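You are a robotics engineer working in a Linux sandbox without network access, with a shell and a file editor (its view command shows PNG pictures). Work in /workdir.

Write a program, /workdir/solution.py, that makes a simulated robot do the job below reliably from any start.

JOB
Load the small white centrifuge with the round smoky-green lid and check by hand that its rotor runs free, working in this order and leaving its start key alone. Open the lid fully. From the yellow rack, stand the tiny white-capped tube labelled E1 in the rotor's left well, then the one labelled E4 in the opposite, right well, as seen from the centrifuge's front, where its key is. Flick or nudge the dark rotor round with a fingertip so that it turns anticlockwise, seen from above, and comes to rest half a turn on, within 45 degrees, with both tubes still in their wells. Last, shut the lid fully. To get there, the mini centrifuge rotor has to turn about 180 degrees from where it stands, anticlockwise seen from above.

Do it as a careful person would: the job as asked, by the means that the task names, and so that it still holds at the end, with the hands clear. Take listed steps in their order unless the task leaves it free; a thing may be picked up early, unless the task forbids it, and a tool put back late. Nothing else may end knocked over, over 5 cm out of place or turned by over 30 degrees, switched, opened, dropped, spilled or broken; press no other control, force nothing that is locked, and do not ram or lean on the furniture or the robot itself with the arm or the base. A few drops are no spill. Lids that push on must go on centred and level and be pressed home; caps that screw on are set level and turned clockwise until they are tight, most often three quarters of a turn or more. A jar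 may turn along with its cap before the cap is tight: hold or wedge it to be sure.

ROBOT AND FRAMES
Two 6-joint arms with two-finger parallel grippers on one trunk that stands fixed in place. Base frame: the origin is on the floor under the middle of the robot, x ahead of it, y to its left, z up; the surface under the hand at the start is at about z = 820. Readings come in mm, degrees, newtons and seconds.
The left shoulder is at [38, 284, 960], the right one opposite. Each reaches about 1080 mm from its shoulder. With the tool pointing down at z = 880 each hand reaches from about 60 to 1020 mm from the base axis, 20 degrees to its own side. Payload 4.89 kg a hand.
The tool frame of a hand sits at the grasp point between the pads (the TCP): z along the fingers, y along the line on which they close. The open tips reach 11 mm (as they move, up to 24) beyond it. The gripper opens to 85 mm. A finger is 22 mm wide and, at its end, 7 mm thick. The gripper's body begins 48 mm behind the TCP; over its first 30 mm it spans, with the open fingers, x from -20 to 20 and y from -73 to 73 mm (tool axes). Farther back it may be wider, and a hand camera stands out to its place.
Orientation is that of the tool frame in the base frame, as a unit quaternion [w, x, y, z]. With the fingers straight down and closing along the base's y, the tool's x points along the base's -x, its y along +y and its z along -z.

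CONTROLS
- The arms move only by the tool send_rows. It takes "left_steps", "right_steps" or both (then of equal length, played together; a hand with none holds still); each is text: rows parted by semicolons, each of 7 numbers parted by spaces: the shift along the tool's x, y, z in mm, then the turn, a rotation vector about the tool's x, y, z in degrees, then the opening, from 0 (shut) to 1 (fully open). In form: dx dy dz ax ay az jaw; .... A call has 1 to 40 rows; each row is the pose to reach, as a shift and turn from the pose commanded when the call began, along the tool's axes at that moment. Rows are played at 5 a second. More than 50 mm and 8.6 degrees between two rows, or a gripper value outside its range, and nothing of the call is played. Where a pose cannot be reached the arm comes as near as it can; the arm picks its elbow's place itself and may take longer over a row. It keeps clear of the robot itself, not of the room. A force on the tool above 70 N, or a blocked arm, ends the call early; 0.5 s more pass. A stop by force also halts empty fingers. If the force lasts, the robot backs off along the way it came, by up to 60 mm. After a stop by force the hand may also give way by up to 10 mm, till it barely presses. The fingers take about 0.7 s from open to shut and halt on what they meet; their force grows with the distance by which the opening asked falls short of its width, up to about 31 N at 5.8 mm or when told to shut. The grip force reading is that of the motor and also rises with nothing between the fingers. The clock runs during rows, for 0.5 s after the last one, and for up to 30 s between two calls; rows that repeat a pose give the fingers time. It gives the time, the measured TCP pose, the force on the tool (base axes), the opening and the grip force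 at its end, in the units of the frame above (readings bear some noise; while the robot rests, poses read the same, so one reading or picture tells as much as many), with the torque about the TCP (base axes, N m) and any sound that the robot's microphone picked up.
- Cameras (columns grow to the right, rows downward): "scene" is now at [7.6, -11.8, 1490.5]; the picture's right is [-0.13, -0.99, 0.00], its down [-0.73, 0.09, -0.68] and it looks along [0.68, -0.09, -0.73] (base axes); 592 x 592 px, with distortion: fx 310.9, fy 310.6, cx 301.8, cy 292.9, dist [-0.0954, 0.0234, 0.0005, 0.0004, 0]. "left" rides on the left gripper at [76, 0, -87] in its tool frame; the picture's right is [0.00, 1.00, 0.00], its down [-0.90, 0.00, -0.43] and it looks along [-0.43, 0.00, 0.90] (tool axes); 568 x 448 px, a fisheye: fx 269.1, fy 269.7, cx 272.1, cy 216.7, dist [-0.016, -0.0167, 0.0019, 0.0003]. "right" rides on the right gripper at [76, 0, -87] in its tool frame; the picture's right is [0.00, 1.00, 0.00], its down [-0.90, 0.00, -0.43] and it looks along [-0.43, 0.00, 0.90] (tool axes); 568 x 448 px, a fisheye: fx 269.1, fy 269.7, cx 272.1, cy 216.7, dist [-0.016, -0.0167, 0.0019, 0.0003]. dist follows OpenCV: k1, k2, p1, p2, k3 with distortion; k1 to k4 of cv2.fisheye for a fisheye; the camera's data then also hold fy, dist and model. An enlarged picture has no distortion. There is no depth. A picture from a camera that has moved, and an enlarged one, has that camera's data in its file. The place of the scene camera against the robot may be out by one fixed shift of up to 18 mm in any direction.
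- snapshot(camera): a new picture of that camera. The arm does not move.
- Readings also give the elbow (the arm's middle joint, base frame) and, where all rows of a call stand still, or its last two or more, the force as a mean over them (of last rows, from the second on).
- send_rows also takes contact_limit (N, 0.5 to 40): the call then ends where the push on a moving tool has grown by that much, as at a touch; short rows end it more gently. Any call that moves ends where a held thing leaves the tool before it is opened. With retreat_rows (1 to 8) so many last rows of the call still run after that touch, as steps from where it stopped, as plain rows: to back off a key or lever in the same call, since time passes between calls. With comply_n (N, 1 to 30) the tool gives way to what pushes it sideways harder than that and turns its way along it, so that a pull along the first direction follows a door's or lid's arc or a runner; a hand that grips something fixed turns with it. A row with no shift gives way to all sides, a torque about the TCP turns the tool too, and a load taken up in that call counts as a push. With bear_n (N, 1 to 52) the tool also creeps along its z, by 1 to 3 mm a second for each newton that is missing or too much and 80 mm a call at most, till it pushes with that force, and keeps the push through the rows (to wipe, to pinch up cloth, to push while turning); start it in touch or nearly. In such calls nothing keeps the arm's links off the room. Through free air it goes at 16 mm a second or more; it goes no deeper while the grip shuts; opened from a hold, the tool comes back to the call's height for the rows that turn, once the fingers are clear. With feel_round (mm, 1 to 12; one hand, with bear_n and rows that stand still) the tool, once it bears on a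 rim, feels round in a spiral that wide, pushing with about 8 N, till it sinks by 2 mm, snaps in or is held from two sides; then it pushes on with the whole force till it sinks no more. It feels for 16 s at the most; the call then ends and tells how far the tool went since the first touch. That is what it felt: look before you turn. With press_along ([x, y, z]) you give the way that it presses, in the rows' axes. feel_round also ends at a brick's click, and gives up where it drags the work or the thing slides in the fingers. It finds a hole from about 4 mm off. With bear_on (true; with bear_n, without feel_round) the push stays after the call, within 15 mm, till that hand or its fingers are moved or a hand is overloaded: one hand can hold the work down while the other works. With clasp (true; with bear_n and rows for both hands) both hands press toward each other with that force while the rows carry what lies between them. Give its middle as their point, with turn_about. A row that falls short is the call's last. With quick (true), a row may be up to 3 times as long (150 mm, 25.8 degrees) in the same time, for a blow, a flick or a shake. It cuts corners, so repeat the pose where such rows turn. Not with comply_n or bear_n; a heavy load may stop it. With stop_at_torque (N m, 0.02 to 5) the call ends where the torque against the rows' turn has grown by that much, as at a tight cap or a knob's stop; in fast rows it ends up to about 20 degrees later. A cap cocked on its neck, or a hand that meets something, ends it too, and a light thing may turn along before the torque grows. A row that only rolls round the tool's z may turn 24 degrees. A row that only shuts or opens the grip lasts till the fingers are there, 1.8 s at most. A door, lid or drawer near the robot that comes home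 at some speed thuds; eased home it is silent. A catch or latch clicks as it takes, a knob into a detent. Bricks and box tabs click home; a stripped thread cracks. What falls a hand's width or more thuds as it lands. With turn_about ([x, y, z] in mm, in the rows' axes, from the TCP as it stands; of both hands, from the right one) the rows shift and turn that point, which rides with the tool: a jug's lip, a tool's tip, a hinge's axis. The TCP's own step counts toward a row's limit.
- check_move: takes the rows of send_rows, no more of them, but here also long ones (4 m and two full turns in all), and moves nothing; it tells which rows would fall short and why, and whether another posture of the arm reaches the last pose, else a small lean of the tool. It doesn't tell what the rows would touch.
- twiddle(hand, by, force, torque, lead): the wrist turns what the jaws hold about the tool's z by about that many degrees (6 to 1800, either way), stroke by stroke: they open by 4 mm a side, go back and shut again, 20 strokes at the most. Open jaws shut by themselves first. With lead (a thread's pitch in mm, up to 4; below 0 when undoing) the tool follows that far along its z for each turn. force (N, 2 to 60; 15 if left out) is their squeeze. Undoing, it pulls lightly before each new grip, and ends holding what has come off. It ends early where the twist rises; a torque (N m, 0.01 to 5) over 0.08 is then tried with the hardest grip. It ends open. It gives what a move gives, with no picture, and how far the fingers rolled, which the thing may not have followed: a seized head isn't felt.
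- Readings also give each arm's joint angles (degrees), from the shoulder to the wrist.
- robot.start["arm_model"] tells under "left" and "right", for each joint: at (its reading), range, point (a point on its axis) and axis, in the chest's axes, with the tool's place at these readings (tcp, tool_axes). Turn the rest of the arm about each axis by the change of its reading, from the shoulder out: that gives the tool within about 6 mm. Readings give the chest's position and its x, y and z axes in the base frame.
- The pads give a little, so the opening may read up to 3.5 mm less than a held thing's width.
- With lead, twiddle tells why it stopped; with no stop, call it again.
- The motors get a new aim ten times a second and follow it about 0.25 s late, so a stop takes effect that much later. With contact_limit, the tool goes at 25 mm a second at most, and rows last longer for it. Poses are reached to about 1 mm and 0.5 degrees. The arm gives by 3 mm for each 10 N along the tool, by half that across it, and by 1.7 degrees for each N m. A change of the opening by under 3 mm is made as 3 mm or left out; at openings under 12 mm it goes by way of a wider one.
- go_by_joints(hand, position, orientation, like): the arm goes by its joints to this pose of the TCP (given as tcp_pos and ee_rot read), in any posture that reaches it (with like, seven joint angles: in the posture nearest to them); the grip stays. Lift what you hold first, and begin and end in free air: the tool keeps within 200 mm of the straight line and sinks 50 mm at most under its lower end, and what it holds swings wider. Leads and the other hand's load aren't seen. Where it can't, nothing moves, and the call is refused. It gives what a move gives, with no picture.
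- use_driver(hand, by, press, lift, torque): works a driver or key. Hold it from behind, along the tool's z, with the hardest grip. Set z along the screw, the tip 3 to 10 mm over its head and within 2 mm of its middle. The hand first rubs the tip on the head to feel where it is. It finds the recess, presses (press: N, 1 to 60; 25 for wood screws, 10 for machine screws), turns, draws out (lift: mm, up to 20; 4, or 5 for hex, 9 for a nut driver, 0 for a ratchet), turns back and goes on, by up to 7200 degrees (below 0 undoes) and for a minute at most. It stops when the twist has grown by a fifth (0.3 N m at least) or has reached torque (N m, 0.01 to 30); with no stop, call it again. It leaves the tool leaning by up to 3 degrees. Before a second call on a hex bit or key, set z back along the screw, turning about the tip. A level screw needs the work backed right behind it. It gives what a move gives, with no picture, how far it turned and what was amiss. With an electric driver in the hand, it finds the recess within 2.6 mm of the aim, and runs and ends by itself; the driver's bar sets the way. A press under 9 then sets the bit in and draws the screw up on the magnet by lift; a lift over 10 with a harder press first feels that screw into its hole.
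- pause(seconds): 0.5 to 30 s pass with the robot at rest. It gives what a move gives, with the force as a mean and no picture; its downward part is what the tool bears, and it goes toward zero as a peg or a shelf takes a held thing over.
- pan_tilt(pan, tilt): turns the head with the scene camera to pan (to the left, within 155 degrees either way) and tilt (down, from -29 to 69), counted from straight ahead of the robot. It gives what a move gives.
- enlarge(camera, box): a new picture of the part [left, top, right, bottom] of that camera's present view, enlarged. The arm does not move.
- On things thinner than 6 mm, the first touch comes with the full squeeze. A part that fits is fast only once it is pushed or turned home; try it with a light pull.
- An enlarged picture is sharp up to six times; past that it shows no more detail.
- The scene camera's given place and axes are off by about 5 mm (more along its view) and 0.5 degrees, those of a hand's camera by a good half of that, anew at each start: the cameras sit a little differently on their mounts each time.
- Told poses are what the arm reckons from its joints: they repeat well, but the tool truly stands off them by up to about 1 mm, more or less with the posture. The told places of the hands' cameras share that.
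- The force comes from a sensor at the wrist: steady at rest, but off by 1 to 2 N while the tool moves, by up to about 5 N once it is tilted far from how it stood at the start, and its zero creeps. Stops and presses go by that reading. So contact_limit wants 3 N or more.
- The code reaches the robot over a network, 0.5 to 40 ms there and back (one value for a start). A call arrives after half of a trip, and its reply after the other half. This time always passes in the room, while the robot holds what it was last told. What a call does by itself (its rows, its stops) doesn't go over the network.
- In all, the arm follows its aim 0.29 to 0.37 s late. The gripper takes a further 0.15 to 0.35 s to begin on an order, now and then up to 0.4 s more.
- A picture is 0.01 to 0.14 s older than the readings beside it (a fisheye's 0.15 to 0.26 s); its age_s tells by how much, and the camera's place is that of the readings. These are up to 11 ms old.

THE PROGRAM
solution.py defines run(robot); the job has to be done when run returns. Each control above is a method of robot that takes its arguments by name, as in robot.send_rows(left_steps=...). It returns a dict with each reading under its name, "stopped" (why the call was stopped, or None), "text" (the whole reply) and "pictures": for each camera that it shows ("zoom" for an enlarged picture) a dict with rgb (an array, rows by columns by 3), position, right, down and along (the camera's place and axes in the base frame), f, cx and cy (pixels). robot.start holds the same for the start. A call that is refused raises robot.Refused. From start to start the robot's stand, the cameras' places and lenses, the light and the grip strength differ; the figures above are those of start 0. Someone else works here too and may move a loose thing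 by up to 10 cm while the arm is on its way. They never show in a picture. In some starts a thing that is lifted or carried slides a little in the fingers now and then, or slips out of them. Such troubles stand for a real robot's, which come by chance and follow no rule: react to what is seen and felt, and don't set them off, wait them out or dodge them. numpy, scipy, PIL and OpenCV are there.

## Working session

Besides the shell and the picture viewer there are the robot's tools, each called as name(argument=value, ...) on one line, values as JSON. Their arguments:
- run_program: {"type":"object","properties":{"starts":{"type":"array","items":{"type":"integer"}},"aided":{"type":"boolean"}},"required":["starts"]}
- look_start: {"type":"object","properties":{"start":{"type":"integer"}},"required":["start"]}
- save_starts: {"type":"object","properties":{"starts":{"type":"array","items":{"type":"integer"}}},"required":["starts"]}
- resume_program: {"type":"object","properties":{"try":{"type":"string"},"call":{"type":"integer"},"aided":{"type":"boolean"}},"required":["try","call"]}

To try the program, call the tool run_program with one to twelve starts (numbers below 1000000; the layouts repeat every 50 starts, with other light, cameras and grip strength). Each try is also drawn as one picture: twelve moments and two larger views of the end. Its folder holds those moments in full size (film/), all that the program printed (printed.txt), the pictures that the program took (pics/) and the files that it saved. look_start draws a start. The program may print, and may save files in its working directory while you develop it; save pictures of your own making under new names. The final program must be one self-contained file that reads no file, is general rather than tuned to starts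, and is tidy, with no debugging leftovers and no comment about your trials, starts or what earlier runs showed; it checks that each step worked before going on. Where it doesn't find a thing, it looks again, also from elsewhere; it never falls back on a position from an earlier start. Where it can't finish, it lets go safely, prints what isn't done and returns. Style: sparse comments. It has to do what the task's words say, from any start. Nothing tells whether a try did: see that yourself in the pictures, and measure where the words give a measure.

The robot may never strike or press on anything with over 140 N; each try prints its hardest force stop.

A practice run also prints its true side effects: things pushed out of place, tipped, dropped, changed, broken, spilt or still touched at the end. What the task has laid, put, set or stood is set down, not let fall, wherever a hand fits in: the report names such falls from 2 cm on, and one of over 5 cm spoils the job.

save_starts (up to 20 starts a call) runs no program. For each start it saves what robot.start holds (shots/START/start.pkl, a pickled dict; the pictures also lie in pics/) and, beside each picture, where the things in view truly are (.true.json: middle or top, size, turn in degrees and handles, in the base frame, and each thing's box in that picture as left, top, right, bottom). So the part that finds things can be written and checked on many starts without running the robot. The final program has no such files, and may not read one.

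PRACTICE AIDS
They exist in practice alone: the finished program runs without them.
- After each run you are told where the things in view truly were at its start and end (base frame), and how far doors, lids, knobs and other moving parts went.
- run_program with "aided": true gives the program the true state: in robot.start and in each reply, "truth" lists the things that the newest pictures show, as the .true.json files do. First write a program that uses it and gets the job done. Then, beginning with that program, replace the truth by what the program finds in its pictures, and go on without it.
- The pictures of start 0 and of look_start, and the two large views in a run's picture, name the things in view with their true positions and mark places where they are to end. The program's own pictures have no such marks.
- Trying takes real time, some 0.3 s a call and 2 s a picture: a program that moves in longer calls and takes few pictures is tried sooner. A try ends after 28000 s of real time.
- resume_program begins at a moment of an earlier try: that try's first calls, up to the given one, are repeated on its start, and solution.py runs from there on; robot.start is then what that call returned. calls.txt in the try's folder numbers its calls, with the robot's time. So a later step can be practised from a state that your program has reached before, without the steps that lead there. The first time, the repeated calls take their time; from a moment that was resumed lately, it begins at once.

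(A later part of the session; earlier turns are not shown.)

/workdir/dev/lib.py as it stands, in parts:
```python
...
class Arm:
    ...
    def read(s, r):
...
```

run_program(starts=[54,56,57,58,59], aided=true)

```text
start 54: the program ran to its end; ended at 234 s after 128 calls; force stops 0; side effects: none; picture: runs/033_start54/film.png
truly, at the start (base frame, mm): mini centrifuge lid middle [711.0, -50.0, 935.0], turned to -0.0 degrees (shut 0.0, open 100.0); micro tube middle [560.0, -9.0, 849.0], turned -84.0 degrees; micro tube middle [560.0, -71.0, 849.0], turned -104.0 degrees; sample tube middle [566.0, 229.0, 879.0], turned -74.0 degrees; sample tube middle [566.0, 200.0, 879.0], turned -75.0 degrees; sample tube middle [566.0, 258.0, 879.0], turned -115.0 degrees; sample tube middle [566.0, 171.0, 879.0], turned -92.0 degrees; sample tube middle [595.0, 229.0, 879.0], turned -102.0 degrees; sample tube middle [595.0, 258.0, 879.0], turned -101.0 degrees; sample tube middle [566.0, 142.0, 879.0], turned -100.0 degrees; beaker middle [650.0, -400.0, 857.0], turned -90.0 degrees; reagent bottle middle [890.0, -356.0, 1190.0], turned -70.0 degrees; reagent bottle middle [887.0, -276.0, 1190.0], turned -95.0 degrees; lab spoon middle [545.0, -382.0, 822.0], turned -90.0 degrees; reagent bottle middle [887.0, -431.0, 1190.0], turned -73.0 degrees; tube rack middle [580.0, 200.0, 847.0], turned -90.0 degrees
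truly, at the end (base frame, mm): mini centrifuge lid middle [810.0, -50.0, 1012.0], turned to 100.0 degrees (shut 0.0, open 100.0); micro tube middle [715.0, -16.0, 897.0], turned -83.0 degrees; mini centrifuge left well top [715.0, -16.0, 872.0], turned -90.0 degrees; mini centrifuge right well top [715.0, -84.0, 872.0], turned -90.0 degrees; mini centrifuge rotor middle [715.0, -50.0, 876.0], turned to -0.0 degrees (shut 0.0, open 360.0); sample tube middle [566.0, 258.0, 879.0], turned -115.0 degrees; sample tube middle [566.0, 229.0, 879.0], turned -74.0 degrees; sample tube middle [595.0, 258.0, 879.0], turned -101.0 degrees; sample tube middle [566.0, 200.0, 879.0], turned -75.0 degrees; sample tube middle [595.0, 229.0, 879.0], turned -102.0 degrees; sample tube middle [566.0, 171.0, 879.0], turned -92.0 degrees; sample tube middle [566.0, 142.0, 879.0], turned -100.0 degrees; lab spoon middle [545.0, -382.0, 822.0], turned -90.0 degrees; tube rack middle [580.0, 200.0, 847.0], turned -90.0 degrees; beaker middle [590.0, 460.0, 857.0], turned -90.0 degrees; beaker middle [650.0, -400.0, 857.0], turned -90.0 degrees
truly, parts that move: mini centrifuge lid turns from 0 (shut) to 100 (open) degrees: -0 at the start, -0 to 100 on the way, 100 at the end; lab timer add key slides from 0 (shut) to 2 (open) mm: -0 at the start, -0 to -0 on the way, -0 at the end; block heater setpoint dial turns from 0 (shut) to 270 (open) degrees: 0 at the start, 0 to 0 on the way, 0 at the end; block heater power switch turns from -7 (shut) to 7 (open) degrees: -7 at the start, -7 to -7 on the way, -7 at the end; mini centrifuge start key slides from 0 (shut) to 2 (open) mm: -0 at the start, -0 to -0 on the way, -0 at the end; mini centrifuge rotor turns from 0 (shut) to 360 (open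) degrees: 0 at the start, 0 to 0 on the way, -0 at the end; middle island cupboard left drawer slides from 0 (shut) to 390 (open) mm: 0 at the start, 0 to 0 on the way, 0 at the end
Stopped because a tube has slipped out and is not to be seen. Not done: stand E4 in the right well; turn the rotor half a turn; shut the lid.

start 56: the program ran to its end; ended at 303 s after 167 calls; force stops 0; side effects: none; picture: runs/033_start56/film.png
truly, at the start (base frame, mm): mini centrifuge lid middle [761.0, 50.0, 935.0], turned to -0.0 degrees (shut 0.0, open 100.0); micro tube middle [610.0, 91.0, 849.0], turned -84.0 degrees; micro tube middle [610.0, 29.0, 849.0], turned -104.0 degrees
truly, at the end (base frame, mm): mini centrifuge lid middle [761.0, 50.0, 935.0], turned to -0.0 degrees (shut 0.0, open 100.0); micro tube middle [764.0, 17.0, 897.0], turned 93.0 degrees; mini centrifuge left well top [763.0, 16.0, 872.0], turned 87.0 degrees; micro tube middle [766.0, 84.0, 897.0], turned 40.0 degrees; mini centrifuge right well top [767.0, 84.0, 872.0], turned 87.0 degrees; mini centrifuge rotor middle [765.0, 50.0, 876.0], turned to 177.0 degrees (shut 0.0, open 360.0); sample tube middle [616.0, 329.0, 879.0], turned -74.0 degrees; sample tube middle [616.0, 358.0, 879.0], turned -115.0 degrees; sample tube middle [616.0, 300.0, 879.0], turned -75.0 degrees; sample tube middle [616.0, 271.0, 879.0], turned -92.0 degrees; sample tube middle [616.0, 242.0, 879.0], turned -100.0 degrees; sample tube middle [645.0, 329.0, 879.0], turned -102.0 degrees; sample tube middle [645.0, 358.0, 879.0], turned -101.0 degrees; tube rack middle [630.0, 300.0, 847.0], turned -90.0 degrees; lab spoon middle [595.0, -282.0, 822.0], turned -90.0 degrees;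 lab timer add key middle [648.0, -393.0, 843.0], slid to -0.0 (shut 0.0, open 2.0)
truly, parts that move: mini centrifuge lid turns from 0 (shut) to 100 (open) degrees: -0 at the start, -0 to 100 on the way, -0 at the end; block heater setpoint dial turns from 0 (shut) to 270 (open) degrees: 0 at the start, 0 to 0 on the way, 0 at the end; block heater power switch turns from -7 (shut) to 7 (open) degrees: -7 at the start, -7 to -7 on the way, -7 at the end; lab timer add key slides from 0 (shut) to 2 (open) mm: -0 at the start, -0 to -0 on the way, -0 at the end; lab timer start key slides from 0 (shut) to 2 (open) mm: -0 at the start, -0 to -0 on the way, -0 at the end; lab timer clear key slides from 0 (shut) to 2 (open) mm: -0 at the start, -0 to -0 on the way, -0 at the end; mini centrifuge start key slides from 0 (shut) to 2 (open) mm: -0 at the start, -0 to -0 on the way, -0 at the end; mini centrifuge rotor turns from 0 (shut) to 360 (open) degrees: 0 at the start, -0.8 to 177 on the way, 177 at the end
Done: both tubes are loaded, the rotor ran free for half a turn and the lid is shut.

start 57: the program ran to its end; ended at 397 s after 200 calls; force stops 0; side effects: none; picture: runs/033_start57/film.png
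truly, at the start (base frame, mm): mini centrifuge lid middle [661.0, 0.0, 935.0], turned to -0.0 degrees (shut 0.0, open 100.0); micro tube middle [510.0, 41.0, 849.0], turned -84.0 degrees; micro tube middle [510.0, -21.0, 849.0], turned -104.0 degrees; sample tube middle [516.0, 192.0, 879.0], turned -100.0 degrees; sample tube middle [516.0, 221.0, 879.0], turned -92.0 degrees; sample tube middle [516.0, 250.0, 879.0], turned -75.0 degrees; sample tube middle [516.0, 279.0, 879.0], turned -74.0 degrees; sample tube middle [545.0, 279.0, 879.0], turned -102.0 degrees; sample tube middle [516.0, 308.0, 879.0], turned -115.0 degrees; sample tube middle [545.0, 308.0, 879.0], turned -101.0 degrees; block heater power switch middle [594.0, 186.0, 866.0], turned to -7.0 degrees (shut -7.0, open 7.0); lab bottle middle [850.0, 141.0, 1206.0], turned -71.0 degrees; lab bottle middle [849.0, 240.0, 1206.0], turned -89.0 degrees; tube rack middle [530.0, 250.0, 847.0], turned -90.0 degrees; block heater setpoint dial middle [591.0, 242.0, 862.0], turned to 0.0 degrees (shut 0.0, open 270.0); reagent bottle middle [837.0, 19.0, 1190.0], turned -82.0 degrees
truly, at the end (base frame, mm): mini centrifuge lid middle [661.0, 0.0, 935.0], turned to -0.0 degrees (shut 0.0, open 100.0); micro tube middle [665.0, -34.0, 897.0], turned 72.0 degrees; mini centrifuge left well top [664.0, -34.0, 872.0], turned 88.0 degrees; micro tube middle [666.0, 34.0, 897.0], turned 74.0 degrees; mini centrifuge right well top [666.0, 34.0, 872.0], turned 88.0 degrees; mini centrifuge rotor middle [665.0, 0.0, 876.0], turned to 178.3 degrees (shut 0.0, open 360.0); sample tube middle [516.0, 308.0, 879.0], turned -115.0 degrees; sample tube middle [516.0, 279.0, 879.0], turned -74.0 degrees;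 sample tube middle [545.0, 308.0, 879.0], turned -101.0 degrees; sample tube middle [516.0, 250.0, 879.0], turned -75.0 degrees; sample tube middle [545.0, 279.0, 879.0], turned -102.0 degrees; sample tube middle [516.0, 221.0, 879.0], turned -92.0 degrees; sample tube middle [516.0, 192.0, 879.0], turned -100.0 degrees; tube rack middle [530.0, 250.0, 847.0], turned -90.0 degrees; block heater setpoint dial middle [591.0, 242.0, 862.0], turned to 0.0 degrees (shut 0.0, open 270.0); lab spoon middle [495.0, -332.0, 822.0], turned -90.0 degrees
truly, parts that move: mini centrifuge lid turns from 0 (shut) to 100 (open) degrees: -0 at the start, -0 to 100 on the way, -0 at the end; block heater power switch turns from -7 (shut) to 7 (open) degrees: -7 at the start, -7 to -7 on the way, -7 at the end; block heater setpoint dial turns from 0 (shut) to 270 (open) degrees: 0 at the start, 0 to 0 on the way, 0 at the end; lab timer add key slides from 0 (shut) to 2 (open) mm: -0 at the start, -0 to -0 on the way, -0 at the end; mini centrifuge start key slides from 0 (shut) to 2 (open) mm: -0 at the start, -0 to -0 on the way, -0 at the end; mini centrifuge rotor turns from 0 (shut) to 360 (open) degrees: 0 at the start, 0 to 178.3 on the way, 178.3 at the end; middle island cupboard left drawer slides from 0 (shut) to 390 (open) mm: 0 at the start, 0 to 0 on the way, 0 at the end
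Done: both tubes are loaded, the rotor ran free for half a turn and the lid is shut.

start 58: the program ran to its end; ended at 187 s after 101 calls; force stops 0; side effects: none; picture: runs/033_start58/film.png
truly, at the start (base frame, mm): mini centrifuge lid middle [761.0, 0.0, 935.0], turned to -0.0 degrees (shut 0.0, open 100.0); micro tube middle [610.0, 41.0, 849.0], turned -84.0 degrees; micro tube middle [610.0, -21.0, 849.0], turned -104.0 degrees; sample tube middle [616.0, 279.0, 879.0], turned -74.0 degrees; sample tube middle [616.0, 250.0, 879.0], turned -75.0 degrees; sample tube middle [616.0, 308.0, 879.0], turned -115.0 degrees; sample tube middle [616.0, 221.0, 879.0], turned -92.0 degrees; sample tube middle [616.0, 192.0, 879.0], turned -100.0 degrees; sample tube middle [645.0, 279.0, 879.0], turned -102.0 degrees; sample tube middle [645.0, 308.0, 879.0], turned -101.0 degrees; tube rack middle [630.0, 250.0, 847.0], turned -90.0 degrees; block heater setpoint dial middle [691.0, 242.0, 862.0], turned to 0.0 degrees (shut 0.0, open 270.0); block heater power switch middle [694.0, 186.0, 866.0], turned to -7.0 degrees (shut -7.0, open 7.0)
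truly, at the end (base frame, mm): mini centrifuge lid middle [860.0, 0.0, 1012.0], turned to 100.0 degrees (shut 0.0, open 100.0); micro tube middle [727.0, 40.0, 871.0], turned 133.0 degrees; mini centrifuge left well top [766.0, 34.0, 872.0], turned -91.0 degrees; micro tube middle [610.0, -21.0, 849.0], turned -104.0 degrees; mini centrifuge right well top [765.0, -34.0, 872.0], turned -91.0 degrees; mini centrifuge rotor middle [765.0, 0.0, 876.0], turned to -0.7 degrees (shut 0.0, open 360.0); sample tube middle [616.0, 308.0, 879.0], turned -115.0 degrees; sample tube middle [616.0, 279.0, 879.0], turned -74.0 degrees; sample tube middle [616.0, 250.0, 879.0], turned -75.0 degrees; sample tube middle [616.0, 221.0, 879.0], turned -92.0 degrees; sample tube middle [645.0, 308.0, 879.0], turned -101.0 degrees; sample tube middle [645.0, 279.0, 879.0], turned -102.0 degrees; sample tube middle [616.0, 192.0, 879.0], turned -100.0 degrees; lab spoon middle [595.0, -332.0, 822.0], turned -90.0 degrees; tube rack middle [630.0, 250.0, 847.0], turned -90.0 degrees; lab timer add key middle [648.0, -444.0, 843.0], slid to -0.0 (shut 0.0, open 2.0)
truly, parts that move: mini centrifuge lid turns from 0 (shut) to 100 (open) degrees: -0 at the start, -0 to 100 on the way, 100 at the end; block heater setpoint dial turns from 0 (shut) to 270 (open) degrees: 0 at the start, 0 to 0 on the way, 0 at the end; block heater power switch turns from -7 (shut) to 7 (open) degrees: -7 at the start, -7 to -7 on the way, -7 at the end; lab timer add key slides from 0 (shut) to 2 (open) mm: -0 at the start, -0 to -0 on the way, -0 at the end; lab timer start key slides from 0 (shut) to 2 (open) mm: -0 at the start, -0 to -0 on the way, -0 at the end; mini centrifuge start key slides from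 0 (shut) to 2 (open) mm: -0 at the start, -0 to -0 on the way, -0 at the end; mini centrifuge rotor turns from 0 (shut) to 360 (open) degrees: 0 at the start, -0.7 to 0 on the way, -0.7 at the end
Stopped because a tube has slipped out and could not be picked up again. Not done: stand E1 in the left well; stand E4 in the right well; turn the rotor half a turn; shut the lid.

start 59: the program ran to its end; ended at 316 s after 172 calls; force stops 0; side effects: none; picture: runs/033_start59/film.png
truly, at the start (base frame, mm): mini centrifuge lid middle [711.0, 50.0, 935.0], turned to -0.0 degrees (shut 0.0, open 100.0); micro tube middle [560.0, 91.0, 849.0], turned -84.0 degrees; micro tube middle [560.0, 29.0, 849.0], turned -104.0 degrees; reagent bottle middle [887.0, -176.0, 1190.0], turned -95.0 degrees; reagent bottle middle [890.0, -256.0, 1190.0], turned -70.0 degrees; beaker middle [650.0, -300.0, 857.0], turned -90.0 degrees; reagent bottle middle [892.0, -94.0, 1190.0], turned -78.0 degrees; lab spoon middle [545.0, -282.0, 822.0], turned -90.0 degrees; test weight middle [680.0, -100.0, 843.0], turned 180.0 degrees; sample tube middle [566.0, 242.0, 879.0], turned -100.0 degrees; sample tube middle [566.0, 271.0, 879.0], turned -92.0 degrees; reagent bottle middle [890.0, -12.0, 1190.0], turned -71.0 degrees; lab timer add key middle [598.0, -394.0, 843.0], slid to -0.0 (shut 0.0, open 2.0); sample tube middle [566.0, 300.0, 879.0], turned -75.0 degrees; sample tube middle [566.0, 329.0, 879.0], turned -74.0 degrees; lab timer start key middle [593.0, -417.0, 843.0], slid to -0.0 (shut 0.0, open 2.0)
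truly, at the end (base frame, mm): mini centrifuge lid middle [712.0, 50.0, 935.0], turned to -0.0 degrees (shut 0.0, open 100.0); micro tube middle [713.0, 15.0, 897.0], turned 116.0 degrees; mini centrifuge left well top [713.0, 16.0, 872.0], turned 86.0 degrees; micro tube middle [717.0, 83.0, 897.0], turned 72.0 degrees; mini centrifuge right well top [718.0, 83.0, 872.0], turned 86.0 degrees; mini centrifuge rotor middle [716.0, 50.0, 876.0], turned to 176.3 degrees (shut 0.0, open 360.0); sample tube middle [566.0, 329.0, 879.0], turned -74.0 degrees; sample tube middle [566.0, 358.0, 879.0], turned -115.0 degrees; sample tube middle [566.0, 300.0, 879.0], turned -75.0 degrees; sample tube middle [566.0, 271.0, 879.0], turned -92.0 degrees; sample tube middle [566.0, 242.0, 879.0], turned -100.0 degrees; sample tube middle [595.0, 329.0, 879.0], turned -102.0 degrees; sample tube middle [595.0, 358.0, 879.0], turned -101.0 degrees; tube rack middle [580.0, 300.0, 847.0], turned -90.0 degrees; lab spoon middle [545.0, -282.0, 822.0], turned -90.0 degrees; lab timer add key middle [598.0, -394.0, 843.0], slid to -0.0 (shut 0.0, open 2.0)
truly, parts that move: mini centrifuge lid turns from 0 (shut) to 100 (open) degrees: -0 at the start, -0 to 100 on the way, -0 at the end; lab timer add key slides from 0 (shut) to 2 (open) mm: -0 at the start, -0 to -0 on the way, -0 at the end; lab timer start key slides from 0 (shut) to 2 (open) mm: -0 at the start, -0 to -0 on the way, -0 at the end; block heater setpoint dial turns from 0 (shut) to 270 (open) degrees: 0 at the start, 0 to 0 on the way, 0 at the end; lab timer clear key slides from 0 (shut) to 2 (open) mm: -0 at the start, -0 to -0 on the way, -0 at the end; mini centrifuge start key slides from 0 (shut) to 2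 (open) mm: -0 at the start, -0 to -0 on the way, -0 at the end; block heater power switch turns from -7 (shut) to 7 (open) degrees: -7 at the start, -7 to -7 on the way, -7 at the end; mini centrifuge rotor turns from 0 (shut) to 360 (open) degrees: 0 at the start, -0.1 to 176.3 on the way, 176.3 at the end
Done: both tubes are loaded, the rotor ran free for half a turn and the lid is shut.
```

```bash
cd /workdir; for s in 54 56 57 58 59; do echo "== $s"; grep -h "=== DROP" runs/033_start$s/log.txt; grep -A14 "=== DROP" runs/033_start$s/log.txt | grep PIC | head -1 | sed 's/.*}//' ; grep "fit_loose\|PLAN" runs/033_start$s/log.txt | cut -c1-130 | head -8; done; tail -5 runs/033_start54/log.txt | cut -c1-250
```

```text
== 54
=== DROP 1 0.77 [-35.41 -31.34 191.5 ]
 [([715.0, -16.0, 897.0], 0), ([662.0, -60.0, 871.0], 88)]
    fit_loose [621.79  18.94 857.    42.7   86.43] 0.38100216
    fit_loose [662.02 -62.05 882.38  91.62  75.48] 0.48270524
    fit_loose [555.92 -57.64 841.3   85.66  12.3 ] 0.40025917
    fit_loose [ 617.61 -122.59  873.92   30.96   80.34] 0.3088961
    fit_loose [649.85 117.12 854.52  32.7   68.34] 0.47408894
== 56
=== DROP 1 0.77 [-35.62 -30.77 191.6 ]
 [([765.0, 83.0, 897.0], 0), ([730.0, 19.0, 897.0], 0)]
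    fit_loose [730.01  19.13 916.82 336.72  89.4 ] 0.70080376
    fit_loose [729.61  19.72 917.48 -17.52  89.28] 0.8550318
    PLAN (array([732.56,  21.6 , 929.36]), 'z', array([ 0.,  0., -1.]), 'y', array([-0.54,  0.84,  0.  ]), 13.0, 'own', array([ 3.
== 57
=== DROP 0 0.81 [-29.99  35.45 192.  ]
 [([630.0, 42.0, 897.0], 13), ([510.0, -21.0, 849.0], 0)]
    fit_loose [572.08  68.4  857.    70.76  86.55] 0.38245723
    fit_loose [627.57  44.14 913.48 303.48  78.15] 0.74993974
    fit_loose [627.62  43.6  913.06 303.74  78.54] 0.7246175
    PLAN (array([633.98,  35.17, 914.35]), 'z', array([ 0.,  0., -1.]), 'y', array([0.78, 0.63, 0.  ]), 10.6, 'own', array([10.56,
    fit_loose [439.12   7.97 863.18 325.84  89.85] 0.7767877
    fit_loose [439.08   8.37 863.8    9.78  89.73] 0.79177046
    PLAN (array([439.08,   8.37, 875.68]), 'z', array([ 0.,  0., -1.]), 'y', array([0., 1., 0.]), 13.0, 'own', array([ 0.  ,  0.  
== 58
=== DROP 0 0.77 [-35.68  35.95 191.9 ]
 [([727.0, 40.0, 871.0], 88), ([610.0, -21.0, 849.0], 0)]
    fit_loose [634.97   7.93 836.62  89.24  -0.18] 0.55175835
    fit_loose [634.65   7.92 845.06  88.74  10.29] 0.43641248
    fit_loose [740.35  52.87 869.12 223.16  -2.61] 0.630438
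    fit_loose [740.61  52.92 870.68 222.58   2.07] 0.670018
    PLAN None
== 59
=== DROP 0 0.85 [-23.36  35.3  191.4 ]
 [([693.0, 85.0, 897.0], 0), ([560.0, 29.0, 849.0], 0)]
    fit_loose [693.13  85.4  915.5    7.68  89.88] 0.7171428
    fit_loose [692.65  85.35 916.68  24.88  89.73] 0.8423681
    PLAN (array([692.65,  85.35, 928.56]), 'z', array([ 0.,  0., -1.]), 'y', array([0.64, 0.76, 0.  ]), 13.0, 'own', array([ 0.  ,
#125 l look_round 9 to [ 576.4  120.8 1035. ] err [ 0.5 -0.2 -0.6] f [0.3 0.1 0. ] o 85.1 t 227.0  
#126 PIC load>retrieve>find_loose>look_round {'lid': ([810.0, -50.0], 100.0), 'rotor': ([715.0, -50.0], -0.0)} [([715.0, -16.0, 897.0], 0), ([662.0, -60.0, 871.0], 88)]
    fit_loose [649.85 117.12 854.52  32.7   68.34] 0.47408894
#127 l clear 3 to [ 576.5  120.9 1094.7] err [ 0.1 -0.   0.1] f [-0.2  0.4 -0.3] o 85.1 t 231.3  
#128 l clear 11 to [ 430.  330. 1200.] err [-0.2 -0.4 -0.7] f [ 0.4 -0.3 -0.3] o 85.1 t 234.1  
```

```bash
cd /workdir; cp dev/main.py solution.py; awk 'length>120' solution.py; grep -n "open(\|pickle\|truth\|log(\|print(" solution.py; python - <<'E'
import ast,re
src=open('solution.py').read(); t=ast.parse(src)
names=[n.name for n in ast.walk(t) if isinstance(n,(ast.FunctionDef,ast.ClassDef))]+[x.id for n in t.body if isinstance(n,ast.Assign) for x in ast.walk(n.targets[0]) if isinstance(x,ast.Name)]
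print('used once:',[n for n in names if len(re.findall(r'\b%s\b'%n,src))<2])
E
md5sum solution.py
```

```text
99:        r, g, b = np.moveaxis(np.log(rgb + 8), -1, 0)
102:        self.layers = {'light': g, 'white': b, 'pale': np.log(rgb[..., 2] + 40),
882:        print('Done: both tubes are loaded, the rotor ran free for half a turn and the lid is shut.')
884:        print('Stopped because %s. Not done: %s.' % (trouble, '; '.join(name for name, _ in steps)))
used once: ['run']
9aae4022a4df2c1595218084c8776c85  solution.py
```

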